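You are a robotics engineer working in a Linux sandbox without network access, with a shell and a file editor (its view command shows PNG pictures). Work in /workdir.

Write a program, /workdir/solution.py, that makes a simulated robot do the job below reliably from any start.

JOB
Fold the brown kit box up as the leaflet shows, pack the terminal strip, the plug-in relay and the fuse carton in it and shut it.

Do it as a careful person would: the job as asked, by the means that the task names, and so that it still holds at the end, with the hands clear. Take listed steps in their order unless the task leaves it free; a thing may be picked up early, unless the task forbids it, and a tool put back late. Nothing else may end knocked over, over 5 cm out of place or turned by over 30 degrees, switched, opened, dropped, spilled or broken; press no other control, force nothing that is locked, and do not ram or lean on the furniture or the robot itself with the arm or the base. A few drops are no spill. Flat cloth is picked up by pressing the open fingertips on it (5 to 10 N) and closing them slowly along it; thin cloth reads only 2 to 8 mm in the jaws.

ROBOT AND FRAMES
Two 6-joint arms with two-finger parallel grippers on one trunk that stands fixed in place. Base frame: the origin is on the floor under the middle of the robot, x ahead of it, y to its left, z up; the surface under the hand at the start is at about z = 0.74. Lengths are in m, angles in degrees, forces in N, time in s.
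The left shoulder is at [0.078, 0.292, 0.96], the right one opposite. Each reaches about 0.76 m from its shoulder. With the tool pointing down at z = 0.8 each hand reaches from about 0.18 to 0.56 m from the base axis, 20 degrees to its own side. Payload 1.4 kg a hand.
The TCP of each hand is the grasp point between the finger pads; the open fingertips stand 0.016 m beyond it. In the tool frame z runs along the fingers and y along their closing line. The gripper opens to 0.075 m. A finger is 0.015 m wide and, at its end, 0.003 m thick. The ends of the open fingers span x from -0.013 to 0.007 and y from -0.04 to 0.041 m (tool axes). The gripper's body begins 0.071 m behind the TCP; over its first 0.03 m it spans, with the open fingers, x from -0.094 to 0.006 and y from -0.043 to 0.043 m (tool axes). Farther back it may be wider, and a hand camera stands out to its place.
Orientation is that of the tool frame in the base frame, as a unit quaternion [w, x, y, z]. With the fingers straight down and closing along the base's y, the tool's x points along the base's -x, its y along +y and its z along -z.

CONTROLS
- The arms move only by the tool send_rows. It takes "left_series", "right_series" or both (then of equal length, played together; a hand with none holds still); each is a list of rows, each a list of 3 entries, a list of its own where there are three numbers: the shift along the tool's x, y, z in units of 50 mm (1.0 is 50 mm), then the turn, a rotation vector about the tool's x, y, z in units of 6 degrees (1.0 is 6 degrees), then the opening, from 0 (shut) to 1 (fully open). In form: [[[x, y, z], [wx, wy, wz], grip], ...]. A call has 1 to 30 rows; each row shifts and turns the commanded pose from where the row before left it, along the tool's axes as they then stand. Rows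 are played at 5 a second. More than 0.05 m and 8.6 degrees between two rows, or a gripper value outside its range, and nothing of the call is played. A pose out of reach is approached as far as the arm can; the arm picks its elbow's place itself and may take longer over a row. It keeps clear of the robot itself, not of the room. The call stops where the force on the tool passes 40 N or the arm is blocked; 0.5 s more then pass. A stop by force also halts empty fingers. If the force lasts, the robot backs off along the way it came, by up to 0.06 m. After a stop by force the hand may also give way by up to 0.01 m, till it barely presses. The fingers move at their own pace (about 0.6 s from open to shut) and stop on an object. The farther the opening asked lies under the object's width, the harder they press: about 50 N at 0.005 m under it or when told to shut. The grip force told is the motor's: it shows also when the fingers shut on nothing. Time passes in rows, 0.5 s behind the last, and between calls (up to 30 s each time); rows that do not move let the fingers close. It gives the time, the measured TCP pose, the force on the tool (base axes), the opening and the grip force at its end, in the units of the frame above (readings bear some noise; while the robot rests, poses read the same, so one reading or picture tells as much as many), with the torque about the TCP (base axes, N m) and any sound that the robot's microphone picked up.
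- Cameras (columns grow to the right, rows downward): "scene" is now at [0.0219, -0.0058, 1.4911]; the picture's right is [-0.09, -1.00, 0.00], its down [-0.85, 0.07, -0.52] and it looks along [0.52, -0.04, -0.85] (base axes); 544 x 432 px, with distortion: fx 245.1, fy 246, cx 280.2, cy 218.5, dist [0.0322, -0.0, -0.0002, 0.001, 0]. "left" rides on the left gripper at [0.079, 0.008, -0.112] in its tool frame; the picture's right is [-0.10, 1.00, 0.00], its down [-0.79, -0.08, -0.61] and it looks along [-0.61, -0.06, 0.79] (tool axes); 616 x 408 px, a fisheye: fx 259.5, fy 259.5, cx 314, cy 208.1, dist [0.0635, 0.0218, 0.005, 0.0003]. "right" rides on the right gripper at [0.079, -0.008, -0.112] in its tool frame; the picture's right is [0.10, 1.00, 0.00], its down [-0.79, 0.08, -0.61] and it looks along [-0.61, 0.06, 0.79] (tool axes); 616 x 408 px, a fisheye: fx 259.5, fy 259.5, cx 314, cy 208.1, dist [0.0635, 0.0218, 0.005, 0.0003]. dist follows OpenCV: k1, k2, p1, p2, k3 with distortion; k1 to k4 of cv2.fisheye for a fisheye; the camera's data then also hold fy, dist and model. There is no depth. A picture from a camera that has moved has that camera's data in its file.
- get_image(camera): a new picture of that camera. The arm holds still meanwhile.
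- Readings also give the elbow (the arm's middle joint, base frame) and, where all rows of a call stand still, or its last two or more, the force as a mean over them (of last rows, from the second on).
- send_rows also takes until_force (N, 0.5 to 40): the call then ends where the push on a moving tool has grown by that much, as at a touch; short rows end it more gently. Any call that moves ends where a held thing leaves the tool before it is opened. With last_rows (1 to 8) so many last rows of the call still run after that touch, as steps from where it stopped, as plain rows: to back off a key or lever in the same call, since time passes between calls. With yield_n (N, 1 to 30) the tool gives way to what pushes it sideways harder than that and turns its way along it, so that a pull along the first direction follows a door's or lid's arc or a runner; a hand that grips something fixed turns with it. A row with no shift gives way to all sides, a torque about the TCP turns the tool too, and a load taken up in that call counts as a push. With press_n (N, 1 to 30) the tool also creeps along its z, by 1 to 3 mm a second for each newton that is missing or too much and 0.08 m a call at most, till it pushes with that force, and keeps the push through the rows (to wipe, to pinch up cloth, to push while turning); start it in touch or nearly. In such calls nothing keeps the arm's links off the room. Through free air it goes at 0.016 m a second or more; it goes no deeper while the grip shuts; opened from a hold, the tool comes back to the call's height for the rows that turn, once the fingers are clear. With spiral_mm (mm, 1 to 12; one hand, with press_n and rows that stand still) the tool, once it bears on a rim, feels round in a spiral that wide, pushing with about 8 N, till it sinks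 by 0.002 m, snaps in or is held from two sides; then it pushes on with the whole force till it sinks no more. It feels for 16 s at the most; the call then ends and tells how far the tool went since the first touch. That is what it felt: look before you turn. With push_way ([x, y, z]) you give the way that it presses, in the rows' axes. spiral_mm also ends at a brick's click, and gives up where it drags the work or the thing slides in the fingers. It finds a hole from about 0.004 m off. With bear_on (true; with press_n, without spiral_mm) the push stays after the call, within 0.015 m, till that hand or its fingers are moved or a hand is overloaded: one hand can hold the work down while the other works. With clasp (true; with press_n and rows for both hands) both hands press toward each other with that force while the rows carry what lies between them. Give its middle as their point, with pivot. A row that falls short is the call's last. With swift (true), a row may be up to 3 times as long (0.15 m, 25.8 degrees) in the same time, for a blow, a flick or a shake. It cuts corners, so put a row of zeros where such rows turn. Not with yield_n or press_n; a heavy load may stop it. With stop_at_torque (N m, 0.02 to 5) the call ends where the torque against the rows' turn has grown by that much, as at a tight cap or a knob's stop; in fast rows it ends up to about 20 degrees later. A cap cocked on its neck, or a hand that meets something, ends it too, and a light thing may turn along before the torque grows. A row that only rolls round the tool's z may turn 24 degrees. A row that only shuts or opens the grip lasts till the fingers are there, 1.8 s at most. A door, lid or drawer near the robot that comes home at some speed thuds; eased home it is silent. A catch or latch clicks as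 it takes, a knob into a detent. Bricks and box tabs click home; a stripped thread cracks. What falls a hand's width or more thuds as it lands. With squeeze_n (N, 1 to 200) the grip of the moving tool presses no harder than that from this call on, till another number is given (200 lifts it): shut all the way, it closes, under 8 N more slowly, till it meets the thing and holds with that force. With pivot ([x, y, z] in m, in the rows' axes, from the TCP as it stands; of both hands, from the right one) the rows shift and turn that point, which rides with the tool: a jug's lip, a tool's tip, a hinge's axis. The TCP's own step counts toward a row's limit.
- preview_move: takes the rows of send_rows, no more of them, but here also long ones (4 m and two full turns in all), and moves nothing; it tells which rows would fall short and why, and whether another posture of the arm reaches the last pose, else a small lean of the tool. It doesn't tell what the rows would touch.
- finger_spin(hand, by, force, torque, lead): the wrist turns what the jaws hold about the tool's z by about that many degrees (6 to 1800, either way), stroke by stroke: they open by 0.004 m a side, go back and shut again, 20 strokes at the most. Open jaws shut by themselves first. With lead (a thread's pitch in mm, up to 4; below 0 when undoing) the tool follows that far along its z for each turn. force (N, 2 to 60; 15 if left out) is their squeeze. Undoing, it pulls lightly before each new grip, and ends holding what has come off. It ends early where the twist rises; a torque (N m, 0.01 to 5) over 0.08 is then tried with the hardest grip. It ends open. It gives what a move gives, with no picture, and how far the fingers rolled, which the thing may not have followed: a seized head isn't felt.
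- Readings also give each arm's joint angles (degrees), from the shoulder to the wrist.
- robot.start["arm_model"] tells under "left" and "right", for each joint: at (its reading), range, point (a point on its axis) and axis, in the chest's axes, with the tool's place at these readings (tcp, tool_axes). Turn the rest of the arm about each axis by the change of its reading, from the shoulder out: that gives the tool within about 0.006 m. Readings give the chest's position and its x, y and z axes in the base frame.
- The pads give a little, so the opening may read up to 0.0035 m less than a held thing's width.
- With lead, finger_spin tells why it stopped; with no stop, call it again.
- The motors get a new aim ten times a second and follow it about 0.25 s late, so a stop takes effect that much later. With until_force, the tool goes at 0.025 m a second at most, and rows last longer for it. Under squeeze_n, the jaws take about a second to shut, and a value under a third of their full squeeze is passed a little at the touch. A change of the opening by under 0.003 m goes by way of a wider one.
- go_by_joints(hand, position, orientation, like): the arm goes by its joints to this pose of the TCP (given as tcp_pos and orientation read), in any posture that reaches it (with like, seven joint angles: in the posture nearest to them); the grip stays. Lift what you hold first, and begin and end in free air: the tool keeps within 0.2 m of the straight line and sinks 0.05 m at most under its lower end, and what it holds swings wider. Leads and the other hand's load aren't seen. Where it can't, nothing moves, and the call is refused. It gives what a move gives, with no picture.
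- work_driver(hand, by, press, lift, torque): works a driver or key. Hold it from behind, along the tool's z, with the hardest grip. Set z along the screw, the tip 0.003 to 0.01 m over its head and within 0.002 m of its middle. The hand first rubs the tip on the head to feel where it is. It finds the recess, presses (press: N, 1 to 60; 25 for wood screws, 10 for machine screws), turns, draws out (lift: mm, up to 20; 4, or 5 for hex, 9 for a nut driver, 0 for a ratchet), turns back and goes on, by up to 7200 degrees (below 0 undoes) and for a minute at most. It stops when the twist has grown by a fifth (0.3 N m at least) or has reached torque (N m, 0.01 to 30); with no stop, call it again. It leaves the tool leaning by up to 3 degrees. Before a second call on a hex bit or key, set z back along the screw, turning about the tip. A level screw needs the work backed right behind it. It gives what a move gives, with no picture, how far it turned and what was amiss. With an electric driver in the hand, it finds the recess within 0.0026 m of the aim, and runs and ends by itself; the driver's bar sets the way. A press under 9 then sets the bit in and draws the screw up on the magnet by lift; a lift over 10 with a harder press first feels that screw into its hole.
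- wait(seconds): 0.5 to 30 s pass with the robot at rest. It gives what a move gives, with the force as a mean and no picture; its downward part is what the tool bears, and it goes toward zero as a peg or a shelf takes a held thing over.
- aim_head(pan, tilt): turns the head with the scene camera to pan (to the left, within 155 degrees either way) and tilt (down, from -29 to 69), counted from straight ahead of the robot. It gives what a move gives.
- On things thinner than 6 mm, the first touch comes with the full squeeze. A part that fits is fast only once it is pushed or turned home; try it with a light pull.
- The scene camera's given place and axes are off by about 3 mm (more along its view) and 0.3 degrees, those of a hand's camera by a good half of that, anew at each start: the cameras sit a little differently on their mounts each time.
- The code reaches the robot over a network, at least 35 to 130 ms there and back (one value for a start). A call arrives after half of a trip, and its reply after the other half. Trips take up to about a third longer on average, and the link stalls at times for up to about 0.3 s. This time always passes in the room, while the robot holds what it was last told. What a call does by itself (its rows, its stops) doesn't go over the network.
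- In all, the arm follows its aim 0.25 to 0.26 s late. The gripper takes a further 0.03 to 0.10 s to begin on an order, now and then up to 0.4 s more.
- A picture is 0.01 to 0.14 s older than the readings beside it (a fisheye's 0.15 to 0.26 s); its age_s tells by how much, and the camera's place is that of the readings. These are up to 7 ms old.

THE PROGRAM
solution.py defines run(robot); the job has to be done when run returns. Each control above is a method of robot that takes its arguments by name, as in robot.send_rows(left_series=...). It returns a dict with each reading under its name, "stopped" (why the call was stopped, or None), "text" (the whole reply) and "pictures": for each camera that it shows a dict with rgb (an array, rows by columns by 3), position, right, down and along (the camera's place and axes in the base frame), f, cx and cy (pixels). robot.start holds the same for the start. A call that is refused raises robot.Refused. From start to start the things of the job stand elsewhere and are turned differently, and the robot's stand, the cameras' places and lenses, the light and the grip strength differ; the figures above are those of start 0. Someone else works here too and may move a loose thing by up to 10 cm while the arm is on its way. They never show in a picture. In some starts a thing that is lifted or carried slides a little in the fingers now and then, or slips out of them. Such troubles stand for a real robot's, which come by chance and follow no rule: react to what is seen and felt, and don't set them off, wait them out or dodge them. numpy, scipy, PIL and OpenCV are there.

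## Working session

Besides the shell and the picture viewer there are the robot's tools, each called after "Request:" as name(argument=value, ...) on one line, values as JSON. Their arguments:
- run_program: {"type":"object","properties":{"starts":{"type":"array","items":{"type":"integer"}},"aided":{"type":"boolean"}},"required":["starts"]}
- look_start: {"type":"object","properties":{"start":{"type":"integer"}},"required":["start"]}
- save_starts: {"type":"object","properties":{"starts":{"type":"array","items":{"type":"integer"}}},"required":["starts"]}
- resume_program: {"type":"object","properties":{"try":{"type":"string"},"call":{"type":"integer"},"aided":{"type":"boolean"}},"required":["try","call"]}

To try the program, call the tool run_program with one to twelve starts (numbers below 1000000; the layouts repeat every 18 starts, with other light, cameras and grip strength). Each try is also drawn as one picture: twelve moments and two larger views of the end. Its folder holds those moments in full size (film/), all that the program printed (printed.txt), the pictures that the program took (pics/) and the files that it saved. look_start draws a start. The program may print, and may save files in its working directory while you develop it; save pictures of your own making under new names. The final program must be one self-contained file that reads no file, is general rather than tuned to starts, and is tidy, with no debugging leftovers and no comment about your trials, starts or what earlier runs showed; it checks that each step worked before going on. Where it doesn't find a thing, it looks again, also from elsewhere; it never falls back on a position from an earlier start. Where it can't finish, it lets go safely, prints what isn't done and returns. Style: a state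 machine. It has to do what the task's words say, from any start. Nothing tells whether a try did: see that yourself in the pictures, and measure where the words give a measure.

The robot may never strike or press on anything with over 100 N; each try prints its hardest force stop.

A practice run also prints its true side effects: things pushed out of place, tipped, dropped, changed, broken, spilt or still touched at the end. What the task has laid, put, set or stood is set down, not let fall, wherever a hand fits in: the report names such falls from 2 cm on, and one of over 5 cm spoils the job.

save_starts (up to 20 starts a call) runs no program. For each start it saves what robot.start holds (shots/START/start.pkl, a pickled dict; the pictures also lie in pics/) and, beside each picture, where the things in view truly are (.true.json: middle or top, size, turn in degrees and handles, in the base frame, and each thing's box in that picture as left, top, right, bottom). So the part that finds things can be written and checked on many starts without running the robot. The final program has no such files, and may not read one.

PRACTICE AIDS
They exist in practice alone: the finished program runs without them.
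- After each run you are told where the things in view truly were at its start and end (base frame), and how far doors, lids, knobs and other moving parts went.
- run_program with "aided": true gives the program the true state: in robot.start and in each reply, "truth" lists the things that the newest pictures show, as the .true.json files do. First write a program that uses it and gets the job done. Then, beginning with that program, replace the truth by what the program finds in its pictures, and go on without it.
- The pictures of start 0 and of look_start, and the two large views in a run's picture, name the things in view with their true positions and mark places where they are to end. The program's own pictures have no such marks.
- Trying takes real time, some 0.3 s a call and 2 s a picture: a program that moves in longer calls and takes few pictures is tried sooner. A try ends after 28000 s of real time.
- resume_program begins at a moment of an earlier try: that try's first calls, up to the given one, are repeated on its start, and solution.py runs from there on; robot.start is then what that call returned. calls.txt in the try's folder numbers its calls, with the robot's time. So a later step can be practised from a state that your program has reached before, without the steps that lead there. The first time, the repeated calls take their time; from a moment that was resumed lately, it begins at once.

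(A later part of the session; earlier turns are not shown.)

```bash
cd /workdir; cat ex/lib2.py
```

```text
def standby(b,h,v=0,gap=75,z=110): return b.key((0,v+b.own[h][1]*150,z),15*b.own[h],b.own[h],gap)
def pin(b,h,p,lean,N=15,side=(0,0),camera=None,gap=0):
    K=lambda z,f=(0,0,0): b.key((*p,z),lean,b.own[h] if camera is None else camera,gap,force=f)
    b.go(h,K(90),K(10)); b.go(h,K(2),K(CARD,(*side,-N)),pace=4); where(b,h,'pin')
    return lambda: b.go(h,K(CARD),K(100))
def prise(b,h,H,L,a0,N=21,leans=(22,30),S=(13,9),P=3):
    rig=b.rig; d=70-L*cosd(a0); top=L*sind(a0); k=int(top>4); lean=leans[k]
    b.go(h,H.inner(d,top+28,-4,75)); rig.settle(h); rig.look(h)
    b.go(h,H.inner(d,9,-4,75),pace=8); rig.settle(h)
    b.go(h,H.inner(d,2,-4,75),H.inner(d,CARD,-4.5,75,0,-N),pace=3)
    rig.arms[h].gap=0
    b.go(h,with_gap(H.inner(d,CARD,-3,71,P,-N),0),rest=3,squeeze_n=S[k]); where(b,h,'squeezed'); g=rig.gap(h)
    b.go(h,with_gap(H.inner(d,CARD,lean,g-2,P,-N),0),pace=2); where(b,h,'leant '+str(rig.reply[h+'_force'])); snap(rig,h)
    rig.arms[h].gap=rig.gap(h)
    b.go(h,H.inner(d,CARD,lean*.5,75,0,-N),H.inner(d,CARD,0,75),H.inner(d-3,60,-4,75),pace=12); truth_fix(rig,h)
def bite(H,L,a,lean,e,down=2,push=0,at=(0,0)):
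    s=min(a-lean,90)
    x=-L*cosd(a)-1.4*sind(a)-e*sind(lean); z=0.4+L*sind(a)-1.4*cosd(a)-e*cosd(lean)
    g=(e*cosd(s)+CARD)/sind(s); k=H.outer(x+at[0],max(z+at[1],0),lean,min(75,g),push,-down)
    return with_gap(k,float(np.clip(g-6,0,75)))
def grab(b,h,H,L,a0,at=(0,0)):
    rig=b.rig; l0=np.clip(a0-33,-20,-4); ez=at[1]+L*sind(a0); e=min(ez/cosd(l0),0.55*L); x0=at[0]-L*cosd(a0)-1.4*sind(a0)-e*sind(l0); z0=max(ez-e*cosd(l0)-1,0)
    g0=min(75,(e*cosd(a0-l0)+CARD)/sind(a0-l0)+18)
    b.go(h,H.outer(x0-8,ez+24,l0,g0)); rig.settle(h); rig.look(h)
    b.go(h,H.outer(x0-8,z0+4,l0,g0),pace=8); rig.settle(h)
    f=-3*(z0<1)
    b.go(h,H.outer(x0-7,z0,l0,g0,0,f),H.outer(x0,z0,l0,g0-14,0,f),pace=4,squeeze_n=50); where(b,h,f'bite e {e:.1f} lean {l0:.0f}')
    return l0,e
def moved(k,dx): return shifted(k[0],dx*X),k[1],k[2]
def clamp(b,h,H,L,a0,peak,hold,station=None):
    rig=b.rig; l0,e=grab(b,h,H,L,a0); top=peak if e>16.5 else min(peak,110,30+4.5*e)
    d=station-b.world.x[0] if station and top>120 else 0
    b.go(h,*[moved(bite(H,L,a,max(l0,a-90),e),d*np.clip((a-85)/40,0,1)) for a in list(np.arange(a0+5,top,8))+[top]],pace=6,rest=1); where(b,h,f'top {top:.0f}')
    rig.robot.wait(seconds=hold if top>120 else 3); snap(rig,h)
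    back=0.63*top
    b.go(h,*[moved(bite(H,L,a,max(l0,a-90),e,1),d) for a in np.linspace(top,back,7)[1:]],pace=9); where(b,h,'back')
    b.world.x[0]+=d; l1=max(l0,back-90); x1=-(L-e)*cosd(back)-12-e*max(cosd(back),0)
    b.go(h,H.outer(x1,L*sind(back)-e,l1,45),H.outer(x1,L+25,l1,45),pace=12); truth_fix(rig,h)
def fold(b,h,origin,s,L,name,goal,least):
    near=s>0; peak=(goal+5.4)/.63; Hh=lambda t:Hinge(b,origin,-s*A,b.own[h],t)
    for i in range(9):
        a=b.world.angles()[name]
        if a>least: break
        if L*sind(a)<14: prise(b,h,Hh(14 if near else -6),L,a,leans=(26,30),S=(12,8),P=3*near); continue
        if near and a>62: stroke(b,h,Hh(16),L,a,peak+2.5,P=3)
        else: clamp(b,h,Hh(20),L,a,122 if near else peak,15,None if near else 400)
        if b.world.angles()[name]>78: peak+=(goal-b.world.angles()[name])/.63
    b.go(h,standby(b,h,0 if h==b.fore else 120))
def ears(b,t,hold=15,top=140):
    h,o=(b.fore,b.aft) if t<0 else (b.aft,b.fore); rig=b.rig
    b.go(h,standby(b,h,t*60,30))
    free=pin(b,o,(0,-t*108),28*b.own[o],18,camera=A)
    for s in (-1,1):
        name=('front ear' if t<0 else 'back ear',s*b.near); side=b.world.angles()['side',s*b.near]; out=38/np.tan(np.radians(side)); r=36 if s<0 else 27; th0=25 if s>0 else 0
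        way=lambda th: np.array([-s*sind(th),t*cosd(th)])
        def K(th,gap,z=27,du=0,hand=None):
            p=np.array([s*(SIDE_U+du),t*EAR_V])+r*way(th)
            return b.key((*p,z),(0,0),-s*way(th if hand is None else hand),gap)
        e0=b.world.angles()[name]
        b.go(h,K(e0,36,72,out,th0)); rig.settle(h); rig.look(h)
        b.go(h,K(e0,36,27,out,th0),pace=15); where(b,h,'astride')
        b.go(h,K(th0,0,27,out/2),rest=2,squeeze_n=50); where(b,h,'shut')
        b.go(h,*[K(th,0) for th in range(th0+15,top,15)],K(top,0),pace=10); where(b,h,'swept'); snap(rig,h); rig.robot.wait(seconds=hold)
        b.go(h,*[K(th,0) for th in (120,100,85)],pace=12); b.go(h,K(85,30),rest=1); b.go(h,K(85,30,75)); truth_fix(rig,h)
    free(); b.go_both({b.fore:[standby(b,b.fore)],b.aft:[standby(b,b.aft,120)]})
def chain(a,t): return np.array([54.8-48.1*cosd(a)-6.7*cosd(a+t),48.1*sind(a)+6.7*sind(a+t)])
def brace(b,o,p,lean,N,camera=A):
    K=lambda z,f=(0,0,0): b.key((*p,z),lean*b.own[o],camera,0,force=f)
    b.go(o,K(90),K(10)); b.go(o,K(2),K(CARD,(0,0,-N)),pace=4); pose=b.rig.arms[o].aim
    def bias(f): b.go(o,(pose,0,K(CARD,(0,f,-N))[2]))
    return bias,lambda: b.go(o,(pose,0,K(0)[2]),(shifted(pose,95*Z),0,K(0)[2]))
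def raise_front(b,hold=30):
    h,o=b.fore,b.aft; rig=b.rig; an=b.world.angles(); L=46.2; u=14
    bias,free=brace(b,o,(20,60),38,19)
    at=chain(an['front'],an['top']); p0=an['front']+an['top']+an['inner']; H=Hinge(b,(u,-INNER_V),V,A,0)
    l0,e=grab(b,h,H,L,p0,at)
    keys=[]
    for a,p,f,dn in ((2,p0+8,0,1),(6,p0+18,0,1),(14,45,.5,0),(24,58,1,0),(38,70,1.8,0),(54,82,2.8,0),(68,92,3.6,0),(80,102,4.2,0),(91,113,4.8,1)):
        keys.append(bite(H,L,p,max(l0,p-90),e,dn,f,chain(a,(p-a)*.7)))
    for i,j,f in ((0,4,2),(4,7,3),(7,9,4)): bias(-f); b.go(h,*keys[i:j],pace=7); where(b,h,'front'); snap(rig,h)
    rig.robot.wait(seconds=hold); snap(rig,h); bias(-3)
    back=[bite(H,L,p,max(l0,p-90),e,0,f,chain(a,(p-a)*.7)) for a,p,f in ((80,97,4),(68,85,2),(55,72,0))]
    b.go(h,*back,pace=9); k=back[-1]; b.go(h,with_gap(k,40),rest=1); b.go(h,(shifted(k[0],40*Z),40,NO_LOAD)); free(); truth_fix(rig,h)
def roll_front(b):
    h,o=b.fore,b.aft; rig=b.rig; an=b.world.angles(); u=12
    bias,free=brace(b,o,(20,60),38,19); H=Hinge(b,(u,-WALL_V),V,A,0)
    def K(a,p,lean,f,dn,off=0,r=33):
        x,z=chain(a,min((p-a)*.65,100))+[-54.8,1.4]+r*np.array([-cosd(p),sind(p)])-(1.4+off)*np.array([sind(p),cosd(p)])
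        return H.inner(x,z,lean,50 if p<165 else (x+1.4+35*cosd(a))/cosd(lean),f,-dn)
    a0=an['front']; p0=a0+an['top']+an['inner']
    k=K(a0,p0,-40,0,0,18); b.go(h,(shifted(k[0],40*Z-30*b.world.box()[:3,1]),50,k[2]),k); rig.settle(h); rig.look(h); bias(-2)
    for keys in ([K(a0,p0,-40,0,0,3),K(a0+8,p0+12,-40,.6,0),K(70,100,-40,1.2,0),K(78,120,-40,1.6,1)],
                 [K(81,145,-40,1.6,2.5),K(82,165,-36,1.3,4.5),K(83,180,-26,1,6)],
                 [K(84,195,-14,.5,8),K(85,210,-5,0,8)],[K(87,225,0,0,8),K(89,240,0,0,6)],
                 [K(90,255,0,0,4),with_gap(K(90,270,0,0,2),0)]):
        b.go(h,*keys,pace=6,rest=1); where(b,h,'roll')
    checkpoint(rig,'squeezed'); home(b,free)
def home(b,free):
    h=b.fore; rig=b.rig; H=Hinge(b,(12,-WALL_V),V,A,0)
    for S in (28,20,14,10):
        b.go(h,with_gap(H.inner(8,15,0,9,0,-18),0),rest=4,squeeze_n=S); where(b,h,f'S {S} '+str(rig.reply[h+'_gripper_force'])); snap(rig,h)
    b.go(h,H.inner(8,15,0,9)); b.go(h,H.inner(20,16,0,36),rest=2); snap(rig,h); b.go(h,H.inner(20,90,0,36)); free(); truth_fix(rig,h)
def stages(rig,items,stop=None):
    names=[n for n,f in items]; at=globals().get('RESUME_AT')
    for n,f in items[names.index(at)+1 if at in names else 0:]:
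        f(); checkpoint(rig,n)
        if n==stop: break
def shift(b,x,y,yaw=180,vs=(-105,206),N=6):
    rig=b.rig; w=b.world; goal=frame(turn(Z,yaw),(x,y,740))
    def G(B,z,f=0):
        out={}
        for h,v in zip((b.fore,b.aft),vs):
            k=b.key((0,v,z),10*b.own[h],unit(b.own[h]+.7*A)); way=unit(apply(goal,[0,v,0])-apply(w.box(),[0,v,0]))
            out[h]=[(B@inverse(w.box())@k[0],0,load_at(f*(.5*way-Z)))]
        return out
    B=w.box(); b.go_both(G(B,90)); b.go_both(G(B,10)); b.go_both({h:G(B,2)[h]+G(blend(B,goal,.03),CARD,N)[h] for h in HANDS},pace=4)
    b.go_both(G(goal,CARD,N),pace=8); b.go_both({h:G(goal,CARD)[h]+G(goal,90)[h] for h in HANDS})
    w.reset(BOX,[x,y,yaw],[6,6,3]); b.go_both({b.fore:[standby(b,b.fore)],b.aft:[standby(b,b.aft,120)]}); truth_fix(rig,b.fore)
def span(d,L,a,lean):
    r=np.arange(0,L+.1,.25)[:,None]; p=r*[-cosd(a),sind(a)]+1.4*np.array([-sind(a),1-cosd(a)])-[d,CARD+3*sind(lean)]
    return (p@[-cosd(lean),sind(lean)])[p@[sind(lean),cosd(lean)]>=0].max()
def stroke(b,h,H,L,a0,peak,top=33,N=21,hold=15,P=0):
    rig=b.rig; d=min(L+7,68-L*cosd(a0))
    b.go(h,H.inner(d,L*sind(a0)+22,-2,75)); rig.settle(h); rig.look(h)
    b.go(h,H.inner(d,9,-2,75),pace=12); rig.settle(h)
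    b.go(h,H.inner(d,2,-2,75),H.inner(d,CARD,-2,75,0,-N),pace=3); where(b,h,'pinned')
    keys=[]
    for a in np.linspace(a0,peak,12):
        lean=-2+(top+2)*np.clip((a-a0)/max(85-a0,40),0,1); keys.append(H.inner(d,CARD,lean,min(75,span(d,L,a,lean)-1.5*(a-a0)/(peak-a0)),P*min(1,(a-a0)/40),-N))
    b.go(h,*keys,pace=1,rest=2,squeeze_n=200)
    where(b,h,'bent'); print('asked',peak,keys[-1][1],rig.reply[h+'_gripper_force'],rig.reply[h+'_force']); rig.robot.wait(seconds=hold); snap(rig,h)
    b.go(h,H.inner(d,CARD,top*.6,75,0,-N*.6),H.inner(d,CARD,5,75),H.inner(d,L+25,0,75),pace=8); truth_fix(rig,h)

def press_top(b):
    h=b.fore; K=lambda z,f=0: b.key((0,-77.5,z),(0,0),A,0,force=(0,0,-f))
    b.go(h,K(85)); b.rig.settle(h); b.rig.look(h); b.go(h,K(58),pace=8); b.rig.settle(h); b.go(h,K(52),K(51,20),pace=3,rest=2); where(b,h,'top'); snap(b.rig,h); b.go(h,K(52),K(100)); truth_fix(b.rig,h)
def fold_flap(b):
    h=b.aft; H=Hinge(b,(10,FLAP_V),-V,A,0); L=39
    for i in range(6):
        a=b.world.angles()['flap']
        if a>44: break
        if L*sind(a)<14: prise(b,h,H,L,a,leans=(30,32),S=(11,8))
        else: clamp(b,h,H,L,a,98,3)
    b.go(h,standby(b,h,120))
def lid_point(back,lid,r,out=0,flap=None,rf=0):
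    """(v,z) of a point on the lid's (or flap's) outer face"""
    d=lambda a: np.array([cosd(a),sind(a)]); p=np.array([WALL_V,1.4])+48.2*d(back)+r*d(back+lid); a=back+lid
    if flap is not None: a+=flap; p=p+rf*d(a)
    return p+(1.4+out)*d(a-90)
def hold_front(b):
    h=b.fore; K=lambda z,g,f=0: b.key((0,-78.2,z),(0,0),A,g,force=(0,0,-f))
    b.go(h,K(85,30)); b.rig.settle(h); b.rig.look(h); b.go(h,K(30,30),pace=12); b.go(h,K(30,0),rest=2,squeeze_n=25); b.go(h,K(30,0,6))
    return lambda: (b.go(h,K(30,30),rest=1),b.go(h,K(70,30),b.key((0,-150,80),(0,-30),A,0)))
def lift_lid(b,u=10):
    h=b.aft; rig=b.rig; f0=b.world.angles()['flap']; L=39; H=Hinge(b,(u,FLAP_V),-V,A,0); l0,e=grab(b,h,H,L,f0)
    def K(p,f,gap=0,out=0):
        v,z=lid_point(.6*p,.4*p,153,out-1.4,f,L-e); return with_gap(b.key((u,v,z),(0,90-p-f),A,gap),gap)
    b.go(h,bite(H,L,f0+8,l0,e,1),bite(H,L,f0+14,f0-76,e,1),pace=6)
    b.go(h,*[K(p,np.interp(p,[0,50],[f0+14,f0-6])) for p in range(8,81,8)],pace=14); where(b,h,'lifted'); snap(rig,h); rig.robot.wait(seconds=6)
    b.go(h,*[K(p,f0) for p in (68,56,44,36)],pace=16); k=K(36,f0,30); b.go(h,k,rest=1); b.go(h,(shifted(k[0],40*Z),30,NO_LOAD)); truth_fix(rig,h)
def swing_lid(b,u=10):
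    h=b.aft; rig=b.rig; an=b.world.angles(); b0,l0=an['back'],an['lid']
    def K(back,lid,r,lean,F,out=0,down=0):
        v,z=lid_point(back,lid,r,out); p=back+lid
        return b.key((u,v+3+down*.1,z-down),(0,lean),A,0,force=(0,-F*sind(p),F*cosd(p)))
    b.go(h,K(b0,l0,190,30,0,40),K(b0,l0,160,35,0,22,10)); rig.settle(h); snap(rig,h)
    b.go(h,K(b0,l0,135,42,0,12),K(b0+10,l0+6,135,42,.4),K(42,26,132,40,.6),K(55,32,125,36,.8),pace=10); where(b,h,'swing'); snap(rig,h)
    b.go(h,K(66,32,95,36,1),K(78,30,60,34,1.5),K(88,27,36,32,2.6),pace=10); where(b,h,'swing'); snap(rig,h)
    return K
def front_stop(b):
    h=b.fore; K=lambda z,f=0: b.key((0,-91,z),(0,-45),A,0,force=(0,0,-f))
    b.go(h,b.key((0,-115,40),(0,-45),A,0),K(8)); b.rig.settle(h); b.go(h,K(0),K(0,12),pace=4); where(b,h,'stop')
    return lambda: b.go(h,K(0),b.key((0,-125,40),(0,-45),A,0),b.key((0,-150,140),(0,-25),A,0))
def tuck(b,u=10):
    h,o=b.fore,b.aft; rig=b.rig; H=Hinge(b,(u,0),V,A,0); f0=b.world.angles()['flap']; g=60
    on_lid=lambda eps,r,lean,up=0,F=1: H.inner(*(lid_point(90,90-eps,r)+[0,up]),lean,g,0,-F)
    b.go(h,on_lid(26,108,10,62,0)); rig.settle(h); snap(rig,h)
    b.go(h,on_lid(26,108,10),pace=8); where(b,h,'on lid'); snap(rig,h)
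    K=lambda z,f=0,v=92: b.key((u,v,z),(0,20),A,0,force=(0,0,-f))
    b.go(o,b.key((u,100,90),(0,30),A,0),K(55,0,108),K(8,0,96),K(6),pace=15); rig.settle(o); b.go(o,K(0,0,88),K(0,14,88),pace=3); where(b,o,'backstop'); snap(rig,h)
    def F(eps,f,lean):
        v,z=lid_point(90,90-eps,153,0,f,26); n=3.4*max(f-f0,0)/26; c=f-eps
        return H.outer(v,z,lean,g,n*sind(c),-n*cosd(c))
    for keys in ([F(26,f0,-1),F(25,f0+12,-3),F(24,80,-6)],[F(23,92,-8),F(21,104,-10)],[F(16,104,-14),F(12,102,-18)]):
        b.go(h,*keys,pace=4,rest=1); where(b,h,'tuck'); snap(rig,h)
    k=H.inner(-14,64,-12,g+6,0,-2); b.go(h,k,H.inner(-16,56,6,75,0,-6),H.inner(-16,51,10,75,0,-14),pace=4,rest=2); where(b,h,'home'); snap(rig,h)
    b.go(o,K(0,0,88),K(30,0,115),K(110,0,150)); b.go(h,H.inner(-16,52,10,75),H.inner(-16,130,0,75),pace=10); snap(rig,h); rig.robot.wait(seconds=10); snap(rig,h)
def close_lid(b):
    rig=b.rig; h,o=b.fore,b.aft
    free=hold_front(b); lift_lid(b); K=swing_lid(b); free(); snap(rig,o); free=front_stop(b)
    b.go(o,K(90,36,34,32,3.5),K(90,46,32,32,4.5),pace=3); where(b,o,'wings'); snap(rig,o); b.go(o,K(90,56,30,34,5),pace=3); where(b,o,'wings'); snap(rig,o); free(); checkpoint(rig,'over')
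```

```bash
cd /workdir; cat ex/e14.py; cat src/bench.py
```

```text
@guarded
def run(rig,w):
    b=Bench(rig); h,o=b.fore,b.aft
    wing=lambda s: fold(b,o,(s*WING_U,220),s,40,('wing',s*b.near),91,87.5)
    stages(rig,[('froll',None),('top',lambda:press_top(b)),('atw',lambda:shift(b,358,50,vs=(-20,206))),('w-1',lambda:wing(-1)),('w1',lambda:wing(1)),('flap',lambda:fold_flap(b)),('over',lambda:close_lid(b)),('tuck',lambda:tuck(b))])
# ---------------------------------------------------------------- poses and paths at the box

TIP_HALF = np.array([5.0, 3.0])
A, V = np.eye(2)


class Bench:
    """Hand paths in work coordinates: a toward the robot, v toward the lid, z up, from the middle of the box's floor."""

    def __init__(self, rig):
        self.rig, self.world = rig, rig.world
        self.near = 1 if self.world.box()[0, 0] < 0 else -1
        self.fore, self.aft = HANDS[::self.near]
        self.own = {self.fore: -V, self.aft: V}
        self.mirror = np.array([self.near, 1, 1])

    def key(self, tip, lean, camera, gap=0.0, finger=(0, 0), force=(0, 0, 0)):
        """A pose, gap and load. The hand leans by angles toward a and v and has its camera on the given side.
        `tip` is the lowest point of the fingertips' middle, or of the finger on the given side."""
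        z = -unit(self.mirror * [*np.tan(np.radians(lean)), 1])
        y = unit(np.cross(z, self.mirror * [*camera, 0]))
        R = np.c_[np.cross(y, z), y, z]
        point = np.array([0, np.sign(y @ (self.mirror * [*finger, 0])) * gap / 2, FINGER_REACH])
        place = self.mirror * tip + Z * (abs(R[2, :2]) @ TIP_HALF) - R @ point
        box = self.world.box()
        return box @ frame(R, place), gap, load_at(box[:3, :3] @ (self.mirror * force), point)

    def path(self, hand, keys, pace):
        arm = self.rig.arms[hand]
        last, path = (arm.aim, arm.gap, arm.load), []
        for pose, gap, load in keys:
            far = np.linalg.norm(apply(pose, load[3:]) - apply(last[0], load[3:])) / pace
            turned = np.linalg.norm(rotvec(last[0][:3, :3].T @ pose[:3, :3])) / min(7.0, 2 + pace / 2)
            count = int(np.ceil(max(far, turned, np.linalg.norm(load[:3] - last[2][:3]) / 6, 0.5)))
            for s in np.arange(1, count + 1) / count:
                path.append((blend(last[0], pose, s), last[1] + s * (gap - last[1]), last[2] + s * (load - last[2])))
            last = (pose, gap, load)
        return path

    def go(self, hand, *keys, pace=30.0, **options):
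        self.rig.play({hand: self.path(hand, keys, pace)}, **options)

    def go_both(self, keys, pace=30.0, **options):
        self.rig.play({hand: self.path(hand, keys[hand], pace) for hand in keys}, **options)


class Hinge:
    """Keys for a hand whose jaws lie across a crease: x runs from the crease inward, and a positive lean is inward.
    The tilt is along the crease, toward the camera's side."""

    def __init__(self, bench, origin, inward, camera, tilt):
        self.bench, self.origin, self.inward, self.camera, self.tilt = bench, np.array(origin), inward, camera, tilt

    def key(self, side, x, z, lean, gap, push=0.0, lift=0.0):
        along = np.degrees(np.arctan2(sind(self.tilt), cosd(self.tilt) * cosd(lean)))
        return self.bench.key((*(self.origin + x * self.inward), z), lean * self.inward + along * self.camera,
                              self.camera, gap, side * self.inward, (*(push * self.inward), lift))

    def outer(self, *place):
        return self.key(-1, *place)

    def inner(self, *place):
        return self.key(1, *place)


def with_gap(key, gap):
    return key[0], gap, key[2]
```

```bash
cd /workdir; cat src/geom.py src/kin.py src/model.py src/camera.py
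```

```text
import re

import cv2
import numpy as np
from scipy.ndimage import gaussian_filter, map_coordinates
from scipy.spatial.transform import Rotation

# All lengths are in mm and all angles in degrees, unless a name says otherwise.

# ---------------------------------------------------------------- geometry

X, Y, Z = np.eye(3)


def unit(v):
    v = np.asarray(v, float)
    return v / (np.linalg.norm(v, axis=-1, keepdims=True) + 1e-12)


def turn(axis, angle):
    """Rotation matrix for a turn about an axis."""
    x, y, z = unit(axis)
    k = np.array([[0, -z, y], [z, 0, -x], [-y, x, 0]])
    a = np.radians(angle)
    return np.eye(3) + np.sin(a) * k + (1 - np.cos(a)) * k @ k


def from_rotvec(v):
    return turn(v, np.linalg.norm(v))


def rotvec(R):
    return Rotation.from_matrix(R).as_rotvec(degrees=True)


def frame(R=np.eye(3), p=(0, 0, 0)):
    T = np.eye(4)
    T[:3, :3], T[:3, 3] = R, p
    return T


def inverse(T):
    return frame(T[:3, :3].T, -T[:3, :3].T @ T[:3, 3])


def about(point, axis, angle):
    """Rigid turn about the line through a point."""
    R = turn(axis, angle)
    return frame(R, point - R @ point)


def apply(T, points):
    return np.asarray(points, float) @ T[:3, :3].T + T[:3, 3]


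def shifted(T, d):
    return frame(T[:3, :3], T[:3, 3] + d)


def blend(A, B, s):
    R = A[:3, :3] @ from_rotvec(s * rotvec(A[:3, :3].T @ B[:3, :3]))
    return frame(R, (1 - s) * A[:3, 3] + s * B[:3, 3])


def cosd(a):
    return np.cos(np.radians(a))


def sind(a):
    return np.sin(np.radians(a))


def wrap(a, period=360):
    return (a + period / 2) % period - period / 2


def read_pose(reply, hand):
    w, x, y, z = reply[hand + "_orientation"]
    return frame(Rotation.from_quat([x, y, z, w]).as_matrix(), 1000 * np.array(reply[hand + "_tcp_pos"]))


# ---------------------------------------------------------------- the arm's kinematics

JOINTS = [0, 1, 3, 4, 5, 6]
FINGER_REACH = 16.0
FULL_GAP = 75.0


class Chain:
    """Forward and inverse kinematics of one arm, from the robot's own description."""

    def __init__(self, start, hand):
        model = start["arm_model"][hand]
        chest = 1000 * np.array(start["chest position"])
        self.side = 1 if hand == "left" else -1
        self.at = np.array(model["at"])[JOINTS]
        self.limits = np.array(model["range"])[JOINTS]
        self.points = 1000 * np.array(model["point"])[JOINTS] + chest
        self.axes = unit(np.array(model["axis"])[JOINTS])
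        u, _, vt = np.linalg.svd(np.array(model["tool_axes"]).T)
        self.tool = frame(u @ vt, 1000 * np.array(model["tcp"]) + chest)
        points, _, tool = self.links([0, 0, 90, 0, 90, 0])
        self.column = np.array([*points[0][:2], points[1][2]])
        self.shoulder_offset = points[1][0] - points[0][0]
        self.upper = points[2][2] - points[1][2]
        fore = points[3] - points[2]
        self.fore, self.fore_bend = np.hypot(fore[0], fore[2]), np.degrees(np.arctan2(fore[2], fore[0]))
        self.wrist_offset = points[4][0] - points[3][0]
        self.wrist = apply(inverse(tool), [points[4][0], points[5][1], points[5][2]])

    def links(self, q):
        """Joint points, joint axes and the tool's pose at joint angles q."""
        T, points, axes = np.eye(4), [], []
        for point, axis, angle in zip(self.points, self.axes, q - self.at):
            points.append(apply(T, point))
            axes.append(T[:3, :3] @ axis)
            T = T @ about(point, axis, angle)
        return np.array(points), np.array(axes), T @ self.tool

    def solve(self, T):
        """Joint angles for a tool pose, and the least room (degrees) that they leave to any limit."""
        w = apply(T, self.wrist) - self.column
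        yaw = np.degrees(np.arctan2(w[1], w[0]))
        R = turn(Z, -yaw) @ T[:3, :3]
        swing = np.degrees(np.arcsin(np.clip(R[1, 2], -1, 1)))
        pitch = np.degrees(np.arctan2(-R[2, 2], R[0, 2]))
        rest = turn(Z, -swing) @ turn(Y, -pitch) @ R
        roll = np.degrees(np.arctan2(rest[2, 1], rest[1, 1]))
        out = np.hypot(w[0], w[1]) - self.shoulder_offset - self.wrist_offset * cosd(pitch)
        up = w[2] + self.wrist_offset * sind(pitch)
        c = (out ** 2 + up ** 2 - self.upper ** 2 - self.fore ** 2) / (2 * self.upper * self.fore)
        bend = np.degrees(np.arccos(np.clip(c, -1, 1)))
        lean = np.degrees(np.arctan2(out, up) - np.arctan2(self.fore * sind(bend), self.upper + self.fore * cosd(bend)))
        elbow = bend + self.fore_bend
        q = np.array([-self.side * yaw, lean, elbow, pitch - lean - elbow + 90, 90 + self.side * swing, -self.side * roll])
        room = min((q - self.limits[:, 0]).min(), (self.limits[:, 1] - q).min(), bend - 10 - 200 * max(c - 1, 0))
        return q, room

    def jacobian(self, q):
        """Tool shift (mm) and turn (degrees) for one degree of each joint."""
        points, axes, T = self.links(q)
        return np.vstack([np.radians(np.cross(axes, T[:3, 3] - points)).T, axes.T])


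# ---------------------------------------------------------------- the blank

# Box frame: origin under the middle of the floor panel, u across, v toward the lid, z up.
CARD = 2.8
SIDE_U, WALL_V, EAR_V, WING_U = 91.4, 81.5, 78.2, 87.0
TOP_V, INNER_V, LID_V, FLAP_V = 129.6, 136.3, 129.7, 282.7
SIDE_EDGE, WING_EDGE, INNER_EDGE, FLAP_EDGE = 139.5, 127.1, 182.5, 321.6


def mirrored(half):
    return half + [(-u, v) for u, v in half[::-1]]


def blank_panels():
    """name: (parent, hinge point, hinge axis, outline) in the flat blank."""
    panels = {
        "floor": (None, None, None, mirrored([(SIDE_U, -WALL_V), (SIDE_U, -EAR_V), (SIDE_U, EAR_V), (SIDE_U, WALL_V)])),
        "front": ("floor", (0, -WALL_V), -X, mirrored([(92.8, -TOP_V), (92.8, -86), (SIDE_U, -WALL_V)])),
        "top": ("front", (0, -TOP_V), -X, mirrored([(88.7, -INNER_V), (88.7, -TOP_V)])),
        "inner": ("top", (0, -INNER_V), -X, mirrored([(33.5, -INNER_EDGE), (35.5, -185.4), (67.5, -185.4), (69.5, -INNER_EDGE),
                                                      (85.8, -INNER_EDGE), (88.7, -INNER_V)])),
        "back": ("floor", (0, WALL_V), X, mirrored([(SIDE_U, WALL_V), (SIDE_U, LID_V)])),
        "lid": ("back", (0, LID_V), X, mirrored([(WING_U, LID_V), (WING_U, 135), (WING_U, 276), (WING_U, FLAP_V)])),
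        "flap": ("lid", (0, FLAP_V), X, mirrored([(82.3, FLAP_V), (70.8, FLAP_EDGE)])),
    }
    for s in (1, -1):
        parts = {
            "side": ("floor", (SIDE_U, 0), -s * Y, [(SIDE_U, -EAR_V), (SIDE_EDGE, -EAR_V), (SIDE_EDGE, EAR_V), (SIDE_U, EAR_V)]),
            "front ear": (("side", s), (0, -EAR_V), -X, [(94.8, -138.2), (127.4, -138.2), (137.7, -118.2), (137.7, -EAR_V), (94.8, -EAR_V)]),
            "back ear": (("side", s), (0, EAR_V), X, [(94.8, EAR_V), (137.7, EAR_V), (137.7, 113.2), (127.4, 133.2), (94.8, 133.2)]),
            "wing": ("lid", (WING_U, 0), -s * Y, [(WING_U, 135), (95, 137.3), (104.3, 143.3), (115.5, 157.3), (WING_EDGE, 179),
                                                  (WING_EDGE, 260), (WING_U, 276)]),
        }
        for name, (parent, (u, v), axis, outline) in parts.items():
            panels[name, s] = (parent, (s * u, v), axis, [(s * a, b) for a, b in outline[::s]])
    return panels


PANELS = blank_panels()
CREASES = [name for name in PANELS if name != "floor"]
SLOTS = [[(s * u, v) for u, v in [(33, -77.4), (33, -72.8), (69, -72.8), (69, -77.4)][::s]] for s in (1, -1)]


def carries(crease, name):
    return name is not None and (name == crease or carries(crease, PANELS[name][0]))


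CARRIES = {crease: np.array([carries(crease, name) for name in PANELS]) for crease in CREASES}


def panel_frames(angles):
    """For each panel, the map from the flat blank to the box frame."""
    frames = {"floor": np.eye(4)}
    for name in CREASES:
        parent, (u, v), axis, _ = PANELS[name]
        frames[name] = frames[parent] @ about(np.array([u, v, CARD / 2]), axis, angles.get(name, 0.0))
    return frames


def edge_samples(spacing=5.0):
    """Points along all panel edges: panel index, place in the flat blank, direction along the edge."""
    index, places, tangents = [], [], []
    for i, name in enumerate(PANELS):
        for outline in [PANELS[name][3]] + (SLOTS if name == "floor" else []):
            for a, b in zip(np.array(outline, float), np.roll(outline, -1, 0)):
                length = np.linalg.norm(b - a)
                count = int(round((length - 3) / spacing)) if length > 7 else 0
                for k in range(count):
                    index.append(i)
                    places.append([*(a + unit(b - a) * (1.5 + (length - 3) * (k + 0.5) / count)), 0])
                    tangents.append([*unit(b - a), 0])
    return np.array(index), np.array(places), np.array(tangents)


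EDGE_PANEL, EDGE_PLACE, EDGE_ALONG = edge_samples()


def inside(outline, points):
    """Which of the points lie within a polygon."""
    a = np.array(outline, float)
    b = np.roll(a, -1, 0)
    x, y = points[:, :1], points[:, 1:2]
    spans = (a[:, 1] > y) != (b[:, 1] > y)
    cross = a[:, 0] + (y - a[:, 1]) * (b[:, 0] - a[:, 0]) / (b[:, 1] - a[:, 1] + 1e-12)
    return (spans & (x < cross)).sum(1) % 2 == 1


def cast(frames, eye, points):
    """For rays from the eye through points: the first panel hit (-1: none), how far (1: at the point), on which face."""
    hit, depth, face = np.full(len(points), -1), np.full(len(points), np.inf), np.zeros(len(points))
    for i, name in enumerate(PANELS):
        back = inverse(frames[name])
        e, d = apply(back, eye), (points - eye) @ back[:3, :3].T
        for height in (0.0, CARD):
            t = (height - e[2]) / np.where(abs(d[:, 2]) < 1e-9, 1e-9, d[:, 2])
            k = np.flatnonzero((t > 0) & (t < depth))
            at = e + t[k, None] * d[k]
            on = inside(PANELS[name][3], at)
            if name == "floor":
                on &= ~(inside(SLOTS[0], at) | inside(SLOTS[1], at))
            k = k[on]
            hit[k], depth[k], face[k] = i, t[k], np.sign(e[2] - CARD / 2)
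    return hit, depth, face


# ---------------------------------------------------------------- pictures

class Picture:
    """One picture with its lens and its camera's reported pose."""

    def __init__(self, data):
        self.rgb = np.asarray(data["rgb"], float)
        self.fisheye = data["model"] == "fisheye"
        self.focal = np.array([data["f"], data["fy"]])
        self.centre = np.array([data["cx"], data["cy"]])
        self.dist = np.array(data["dist"], float)
        u, _, vt = np.linalg.svd(np.stack([data["right"], data["down"], data["along"]], 1))
        self.pose = frame(u @ vt, 1000 * np.array(data["position"]))
        self.smooth = gaussian_filter(self.rgb, (0.7, 0.7, 0))
        self.usable = np.zeros(self.rgb.shape[:2], np.uint8)
        self.usable[3:-3, 3:-3] = 1
        if self.fisheye:
            rows, cols = np.indices(self.usable.shape)
            self.usable[np.hypot(cols - self.centre[0], rows - self.centre[1]) > 1.14 * self.focal[0]] = 0

    def pixels(self, points):
        """Pixels of points given in the camera's frame."""
        k, xy = self.dist, points[..., :2]
        if self.fisheye:
            r = np.linalg.norm(xy, axis=-1, keepdims=True) + 1e-9
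            t = np.minimum(np.arctan2(r, points[..., 2:]), 1.6)
            return self.centre + self.focal * xy / r * t * np.polyval([k[3], k[2], k[1], k[0], 1], t * t)
        xy = xy / np.maximum(points[..., 2:], 1.0)
        r2 = np.sum(xy * xy, -1, keepdims=True)
        skew = 2 * xy * (xy @ k[[3, 2]])[..., None] + r2 * k[[3, 2]]
        return self.centre + self.focal * (xy * np.polyval([k[4], k[1], k[0], 1], r2) + skew)

    def rays(self, pixels):
        """Unit rays, in the camera's frame, through pixels."""
        K = np.array([[self.focal[0], 0, self.centre[0]], [0, self.focal[1], self.centre[1]], [0, 0, 1]])
        undistort = cv2.fisheye.undistortPoints if self.fisheye else cv2.undistortPoints
        xy = undistort(np.array(pixels, float).reshape(-1, 1, 2), K, self.dist)[:, 0]
        return unit(np.c_[xy, np.ones(len(xy))])

    def sample(self, pixels):
        where = [pixels[..., 1], pixels[..., 0]]
        return np.stack([map_coordinates(self.smooth[..., c], where, order=1, mode="nearest") for c in range(3)], -1)

    def sees(self, pixels):
        return map_coordinates(self.usable, [pixels[..., 1], pixels[..., 0]], order=0) > 0
```

```bash
cd /workdir; cat src/track0.py src/world.py src/rig.py
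```

```text
# ---------------------------------------------------------------- edge tracking

def box_points(x, y, z):
    return np.array([(a, b, c) for a in x for b in y for c in z], float)


def hand_parts(gap):
    """Convex parts of a hand in the tool frame."""
    # Cross-sections of a finger: z, x of its back edge, thickness there and at its front edge.
    rings = [(16, -7, 3, 3), (-10, -29, 5, 9), (-32, -53, 6, 17), (-52, -92, 8, 27), (-64, -92, 8, 27)]
    parts = [box_points((-94, 6), (-46, 46), (-84, -64)), box_points((-90, -14), (-30, 30), (-200, -84))]
    for sign in (1, -1):
        corners = np.array([[(x, sign * (gap / 2 + y), z) for x, y in ((x0, 0), (x0, t0), (6, 0), (6, t1))] for z, x0, t0, t1 in rings])
        parts += [corners[i:i + 2].reshape(-1, 3) for i in range(len(rings) - 1)]
    return parts


CAMERA_PARTS = [box_points((66, 104), (-24, 24), (-136, -98)), box_points((-14, 70), (-14, 14), (-120, -106))]


def blot(picture, eye, parts, margin):
    """Mark the pixels covered by convex parts as unusable."""
    for part in parts:
        a, b = np.triu_indices(len(part), 1)
        points = apply(inverse(eye), np.concatenate([part[a] + s * (part[b] - part[a]) for s in (0, 0.33, 0.67, 1)]))
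        points = points[points[:, 2] > 0.2 * np.linalg.norm(points, axis=1)]
        if len(points) > 2:
            hull = cv2.convexHull(np.round(picture.pixels(points)).astype(np.int32))
            cv2.fillConvexPoly(picture.usable, hull, 0)
            cv2.polylines(picture.usable, [hull], True, 0, 2 * margin)


def visible_edges(picture, eye, angles):
    """The model's edge points that a camera at `eye` (box frame) should see."""
    frames = panel_frames(angles)
    F = np.array([frames[name] for name in PANELS])[EDGE_PANEL]
    R, normal = F[:, :3, :3], F[:, :3, 2]
    low = np.einsum("nij,nj->ni", R, EDGE_PLACE) + F[:, :3, 3]
    along = np.einsum("nij,nj->ni", R, EDGE_ALONG)
    outward = np.cross(along, normal)
    ray = unit(low - eye[:3, 3])
    facing = -np.sign(np.sum(ray * normal, 1))
    lit_rim = (np.sum(ray * outward, 1) < 0) & (outward[:, 2] > 0.3)
    height = CARD * ((facing > 0) ^ lit_rim)
    points = low + height[:, None] * normal
    across = unit(np.cross(along, ray))
    across *= np.sign(np.sum(across * outward, 1))[:, None]
    pixel = np.linalg.norm(points - eye[:3, 3], axis=1, keepdims=True) / picture.focal[0]
    own, own_depth, own_face = cast(frames, eye[:3, 3], points - 1.5 * pixel * across)
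    other, other_depth, other_face = cast(frames, eye[:3, 3], points + 1.5 * pixel * across)
    far, _, _ = cast(frames, eye[:3, 3], points + 3.0 * pixel * across)
    clear = (own == EDGE_PANEL) & (abs(np.sum(ray * normal, 1)) > 0.1)
    outline = clear & (other < 0) & (far < 0)
    normals = np.array([frames[name][:3, 2] for name in PANELS])
    shade = abs(normals[other][:, 2] * other_face - normal[:, 2] * facing)
    inner = clear & (other >= 0) & (other == far) & (shade > 0.4) & (other_depth > 0.97)
    k = np.flatnonzero(outline | inner)
    return dict(k=k, points=points[k], along=along[k], across=across[k], outline=outline[k], frames=frames,
                darker=np.sign(normal[k, 2] * facing[k] - normals[other[k]][:, 2] * other_face[k]))


def find_edges(picture, eye, edges, reach):
    """Search across each model edge for the picture's edge: pixel normals, offsets and strengths."""
    back = inverse(eye)
    at = picture.pixels(apply(back, edges["points"]))
    t = unit(picture.pixels(apply(back, edges["points"] + edges["along"])) - at)
    n = np.c_[t[:, 1], -t[:, 0]]
    n *= np.sign(np.sum(n * (picture.pixels(apply(back, edges["points"] + edges["across"])) - at), 1))[:, None]
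    s = np.arange(-reach - 1.5, reach + 1.6, 0.5)
    line = at[:, None] + s[None, :, None] * n[:, None]
    colour = picture.sample(line)
    red, brown = colour[..., 0], colour[..., 0] - colour[..., 2]
    value = np.where(edges["outline"][:, None], 0.4 * red + brown, edges["darker"][:, None] * red)
    drop = value[:, :-4] - value[:, 4:]
    seen = picture.sees(line)
    drop[~(seen[:, :-4] & seen[:, 4:])] = 0
    s = s[2:-2]
    best = 1 + np.argmax((drop * np.exp(-0.5 * (s / reach) ** 2))[:, 1:-1], 1)
    rows = np.arange(len(best))
    a, b, c = drop[rows, best - 1], drop[rows, best], drop[rows, best + 1]
    offset = s[best] + 0.5 * np.clip(0.5 * (a - c) / np.minimum(a - 2 * b + c, -1e-6), -1, 1)
    return n, offset, b, picture.sees(at)


# ---------------------------------------------------------------- what is known of the box, the arms and the cameras

TABLE_Z = 740.0
HANDS = ("left", "right")
BOX, HEAD = slice(0, 3), slice(3, 9)
OFFSET = {"left": slice(9, 15), "right": slice(15, 21)}
PLAY = {"left": slice(21, 27), "right": slice(27, 33)}
MOUNT = {"left": slice(33, 36), "right": slice(36, 39)}
CREASE = {name: 39 + i for i, name in enumerate(CREASES)}
PLAY_SPREAD = np.array([0.25, 0.2, 0.3, 0.35, 0.3, 0.3])


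class World:
    """A Kalman filter over the box's place, its crease angles and the errors of the arms and cameras."""

    def __init__(self, start):
        self.chains = {hand: Chain(start, hand) for hand in HANDS}
        self.mounts = {hand: inverse(read_pose(start, hand)) @ Picture(start["pictures"][hand]).pose for hand in HANDS}
        self.x = np.zeros(39 + len(CREASES))
        spread = np.full(len(self.x), 0.05)
        spread[HEAD] = [0.3, 0.3, 0.3, 4, 4, 5]
        for hand in HANDS:
            spread[OFFSET[hand]] = [0.8, 1.0, 1.5, 2.5, 2.5, 2.5]
            spread[PLAY[hand]] = PLAY_SPREAD
            spread[MOUNT[hand]] = [1.0, 1.0, 0.5]
        self.cov = np.diag(spread ** 2)

    def reset(self, index, value, spread):
        self.x[index] = value
        self.cov[index, :] = self.cov[:, index] = 0
        k = np.arange(len(self.x))[index]
        self.cov[k, k] = np.square(spread)

    def loosen(self, shift, yaw):
        """Allow for the box having moved."""
        self.cov[BOX, BOX] += np.diag(np.square([shift, shift, yaw]))

    def expect(self, name, angle, spread=0.05):
        self.reset(CREASE[name], angle, spread)

    def angles(self, x=None):
        return {name: (self.x if x is None else x)[i] for name, i in CREASE.items()}

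    def box(self, x=None):
        a, b, yaw = (self.x if x is None else x)[BOX]
        return frame(turn(Z, yaw), (a, b, TABLE_Z))

    def error(self, hand, q, x=None):
        """The rigid map from the pose that is read at joint angles q to the true pose."""
        x = self.x if x is None else x
        chain = self.chains[hand]
        return chain.links(q + x[OFFSET[hand]] + x[PLAY[hand]])[2] @ inverse(chain.links(q)[2])

    def tool(self, hand, reply, x=None):
        return self.error(hand, np.array(reply[hand + "_joint angles"])[JOINTS], x) @ read_pose(reply, hand)

    def eye(self, camera, picture, reply, x=None):
        """A camera's true pose in the base frame."""
        x = self.x if x is None else x
        if camera == "scene":
            return picture.pose @ frame(from_rotvec(x[HEAD][:3]), x[HEAD][3:])
        q = np.array(reply[camera + "_joint angles"])[JOINTS]
        return self.error(camera, q, x) @ shifted(picture.pose, read_pose(reply, camera)[:3, :3] @ x[MOUNT[camera]])

    def hide_arms(self, camera, picture, reply):
        eye = self.eye(camera, picture, reply)
        for hand in HANDS:
            parts = hand_parts(1000 * reply[hand + "_finger_gap"])
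            if hand == camera:
                blot(picture, self.mounts[hand], parts, 4)
                continue
            tool = self.tool(hand, reply)
            joints = self.chains[hand].links(np.array(reply[hand + "_joint angles"])[JOINTS])[0]
            cube = box_points(*[(-38, 38)] * 3)
            parts = [apply(tool, part) for part in parts + CAMERA_PARTS]
            parts += [np.vstack([a + cube, b + cube]) for a, b in zip(joints[1:4], joints[2:5])]
            blot(picture, eye, parts, 3)

    def track(self, camera, picture, reply, reaches=(12, 8, 5, 3, 3)):
        """Fit the state to a picture's edges. Gives the share of the model's edges that it found, and their number."""
        if camera != "scene":
            self.reset(PLAY[camera], 0, PLAY_SPREAD)
        self.hide_arms(camera, picture, reply)
        own = [HEAD] if camera == "scene" else [OFFSET[camera], PLAY[camera], MOUNT[camera]]
        rigid = np.concatenate([np.arange(len(self.x))[s] for s in [BOX] + own])
        prior = np.linalg.inv(self.cov)
        x = self.x.copy()
        for reach in reaches:
            eye = inverse(self.box(x)) @ self.eye(camera, picture, reply, x)
            edges = visible_edges(picture, eye, self.angles(x))
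            normals, offsets, strengths, seen = find_edges(picture, eye, edges, reach)
            k = seen & (strengths > 6)
            points, offsets, panel = edges["points"][k], offsets[k], EDGE_PANEL[edges["k"][k]]
            local = apply(inverse(eye), points)
            slope = np.stack([np.sum((picture.pixels(local + 0.1 * a) - picture.pixels(local)) * normals[k], 1) * 10 for a in np.eye(3)], 1)
            J = np.zeros((len(points), len(x)))
            for i in rigid:
                y = x.copy()
                y[i] += 0.01
                moved = apply(inverse(self.eye(camera, picture, reply, y)) @ self.box(y), points)
                J[:, i] = np.sum((moved - local) * slope, 1) * 100
            for name, i in CREASE.items():
                parent, (u, v), axis, _ = PANELS[name]
                F = edges["frames"][parent]
                motion = np.radians(np.cross(F[:3, :3] @ axis, points - apply(F, [u, v, CARD / 2]))) @ eye[:3, :3]
                J[:, i] = np.sum(motion * slope, 1) * CARRIES[name][panel]
            step = np.zeros(len(x))
            for _ in range(6):
                misses = offsets - J @ step
                weights = 1 / (1 + (4 * misses / reach) ** 2) / (0.5 * reach) ** 2
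                information = J.T @ (J * weights[:, None]) + prior
                step = np.linalg.solve(information, J.T @ (weights * offsets) + prior @ (self.x - x))
            x += step
        self.x, self.cov = x, np.linalg.inv(information)
        return np.sum(abs(misses) < 1.2) / max(seen.sum(), 1), int(seen.sum())


# ---------------------------------------------------------------- moving the arms

STIFFNESS = np.radians([80, 80, 80, 10, 10, 10])  # N m a degree, for each joint
NO_LOAD = np.zeros(6)
MOST_GIVE = 76.0  # a command that leads the tool by much more counts as a blocked arm


class Hindered(Exception):
    """An arm could not follow its path."""


def load_at(force, tip=(0, 0, FINGER_REACH)):
    """A force (N, base axes) that the hand exerts at a point of the tool."""
    return np.r_[force, tip]


def row_count(start, end):
    step = inverse(start) @ end
    return int(1 + max(np.linalg.norm(step[:3, 3]) / 49, np.linalg.norm(rotvec(step[:3, :3])) / 8.5))


def rows_between(start, end, gap, count):
    steps = [inverse(blend(start, end, i / count)) @ blend(start, end, (i + 1) / count) for i in range(count)]
    return [[(step[:3, 3] / 50).tolist(), (rotvec(step[:3, :3]) / 6).tolist(), float(gap / FULL_GAP)] for step in steps]


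class Arm:
    """What has been asked of one arm."""

    def __init__(self, pose):
        self.command, self.aim, self.gap, self.load = pose, pose, FULL_GAP, NO_LOAD
        self.jaws, self.way = FULL_GAP, np.zeros(6)
        self.drag = np.array([0.35, 0.65, 0.5, 0.5, 0.45, 0.42]) * [[1], [1]]


class Rig:
    """The robot, driven in true poses of the base frame, with the joints' give and friction allowed for."""

    def __init__(self, robot):
        self.robot, self.reply = robot, robot.start
        self.world = World(robot.start)
        self.arms = {hand: Arm(read_pose(robot.start, hand)) for hand in HANDS}

    def tool(self, hand):
        return self.world.tool(hand, self.reply)

    def gap(self, hand):
        return 1000 * self.reply[hand + "_finger_gap"]

    def joints(self, hand):
        return self.world.chains[hand].solve(read_pose(self.reply, hand))[0]

    def joints_for(self, hand, pose):
        """The joint readings at which the tool truly has this pose."""
        return self.world.chains[hand].solve(pose)[0] - self.world.x[OFFSET[hand]] - self.world.x[PLAY[hand]]

    def by_joints(self, hand, pose):
        arm, reading = self.arms[hand], self.world.chains[hand].links(self.joints_for(hand, pose))[2]
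        x, y, z, w = Rotation.from_matrix(reading[:3, :3]).as_quat()
        self.reply = self.robot.go_by_joints(hand=hand, position=(reading[:3, 3] / 1000).tolist(), orientation=[w, x, y, z])
        arm.command, arm.aim, arm.load = reading, pose, NO_LOAD

    def commands(self, hand, path):
        """The commanded poses and openings that take a hand along a list of (pose, gap, load)."""
        arm, chain = self.arms[hand], self.world.chains[hand]
        commands, last = [], self.joints(hand)
        for pose, gap, load in path:
            q = self.joints_for(hand, pose)
            moves = abs(q - last) > 0.08
            arm.way, last = np.where(moves, np.sign(q - last), arm.way), np.where(moves, q, last)
            points, axes, tool = chain.links(q)
            give = np.cross(axes, apply(tool, load[3:]) - points) @ load[:3] / 1000 / STIFFNESS
            give /= max(1, np.linalg.norm(chain.links(q + give)[2][:3, 3] - tool[:3, 3]) / MOST_GIVE)
            gap = path[-1][1] if abs(gap - path[-1][1]) <= 3.2 else gap
            arm.jaws = gap if abs(gap - arm.jaws) > 3.2 or gap in (0, FULL_GAP) else arm.jaws
            commands.append((chain.links(q + give + np.where(arm.way > 0, arm.drag[0], -arm.drag[1]))[2], arm.jaws))
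        arm.aim, arm.gap, arm.load = path[-1]
        return commands

    def play(self, paths, rest=0, carrying=False, **options):
        """Move hands along their paths together. Card that shifts in the jaws ends a call, which is then taken up again."""
        commands = {hand: self.commands(hand, path) for hand, path in paths.items()}
        count, done = max(map(len, commands.values())) + rest, 0
        while done < count:
            series, reached = {hand + "_series": [] for hand in paths}, []
            while done < count and len(reached) < 26:
                goals = {hand: commands[hand][min(done, len(commands[hand]) - 1)] for hand in paths}
                parts = max(row_count(self.arms[hand].command, goals[hand][0]) for hand in paths)
                for hand, (pose, gap) in goals.items():
                    series[hand + "_series"] += rows_between(self.arms[hand].command, pose, gap, parts)
                    self.arms[hand].command = pose
                done += 1
                reached += [done] * parts
            self.reply = self.robot.send_rows(**series, **options)
            stop = self.reply["stopped"]
            if stop or "out of reach" in self.reply["text"]:
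                for hand in paths:
                    self.arms[hand].command = read_pose(self.reply, hand)
                row = re.search(r"row (\d+).*held thing left", stop or "")
                if carrying or not row:
                    for hand in paths:
                        self.arms[hand].aim, self.arms[hand].load = self.tool(hand), NO_LOAD
                    raise Hindered(stop or "a pose is out of reach")
                done = min(reached[min(int(row[1]), len(reached)) - 1], count - 1)

    def line(self, hand, poses, gap=None, load=None, pace=25.0):
        """A path from the hand's present aim through poses, at `pace` mm a row; the load changes evenly on the way."""
        arm = self.arms[hand]
        gap, load = arm.gap if gap is None else gap, arm.load if load is None else load
        path, last = [], arm.aim
        for pose in poses:
            far = np.linalg.norm(pose[:3, 3] - last[:3, 3]) / pace
            turned = np.linalg.norm(rotvec(last[:3, :3].T @ pose[:3, :3])) / min(7.0, 1.5 + pace / 3)
            count = int(np.ceil(max(far, turned, np.linalg.norm(load[:3] - arm.load[:3]) / 6 / len(poses), 0.5)))
            path += [blend(last, pose, (i + 1) / count) for i in range(count)]
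            last = pose
        before = arm.load if arm.load[:3].any() else np.r_[0, 0, 0, load[3:]]
        after = load if load[:3].any() else np.r_[0, 0, 0, before[3:]]
        return [(pose, gap, before + (after - before) * (i + 1) / len(path)) for i, pose in enumerate(path)]

    def move(self, hand, *poses, gap=None, load=None, pace=25.0, rest=0, **options):
        self.play({hand: self.line(hand, poses or [self.arms[hand].aim], gap, load, pace)}, rest, **options)

    def miss(self, hand):
        """How far the fingertips are from their aim."""
        return apply(self.arms[hand].aim, FINGER_REACH * Z) - apply(self.tool(hand), FINGER_REACH * Z)

    def settle(self, hand, within=1.2, tries=4):
        """In free air, work off what friction leaves between the tool and its aim, and learn that friction."""
        arm = self.arms[hand]
        for _ in range(tries):
            short = (self.joints_for(hand, arm.aim) - self.joints(hand)) * arm.way
            if np.linalg.norm(self.miss(hand)) < within:
                break
            arm.drag = np.clip(arm.drag + 0.5 * short * [arm.way > 0, arm.way < 0], 0.1, 1.6)
            self.move(hand, rest=1)

    def look(self, camera, **options):
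        if camera != "scene":
            self.reply = self.robot.wait(seconds=0.5)
        picture = Picture(self.robot.get_image(camera=camera)["pictures"][camera])
        return self.world.track(camera, picture, self.reply, **options)
```

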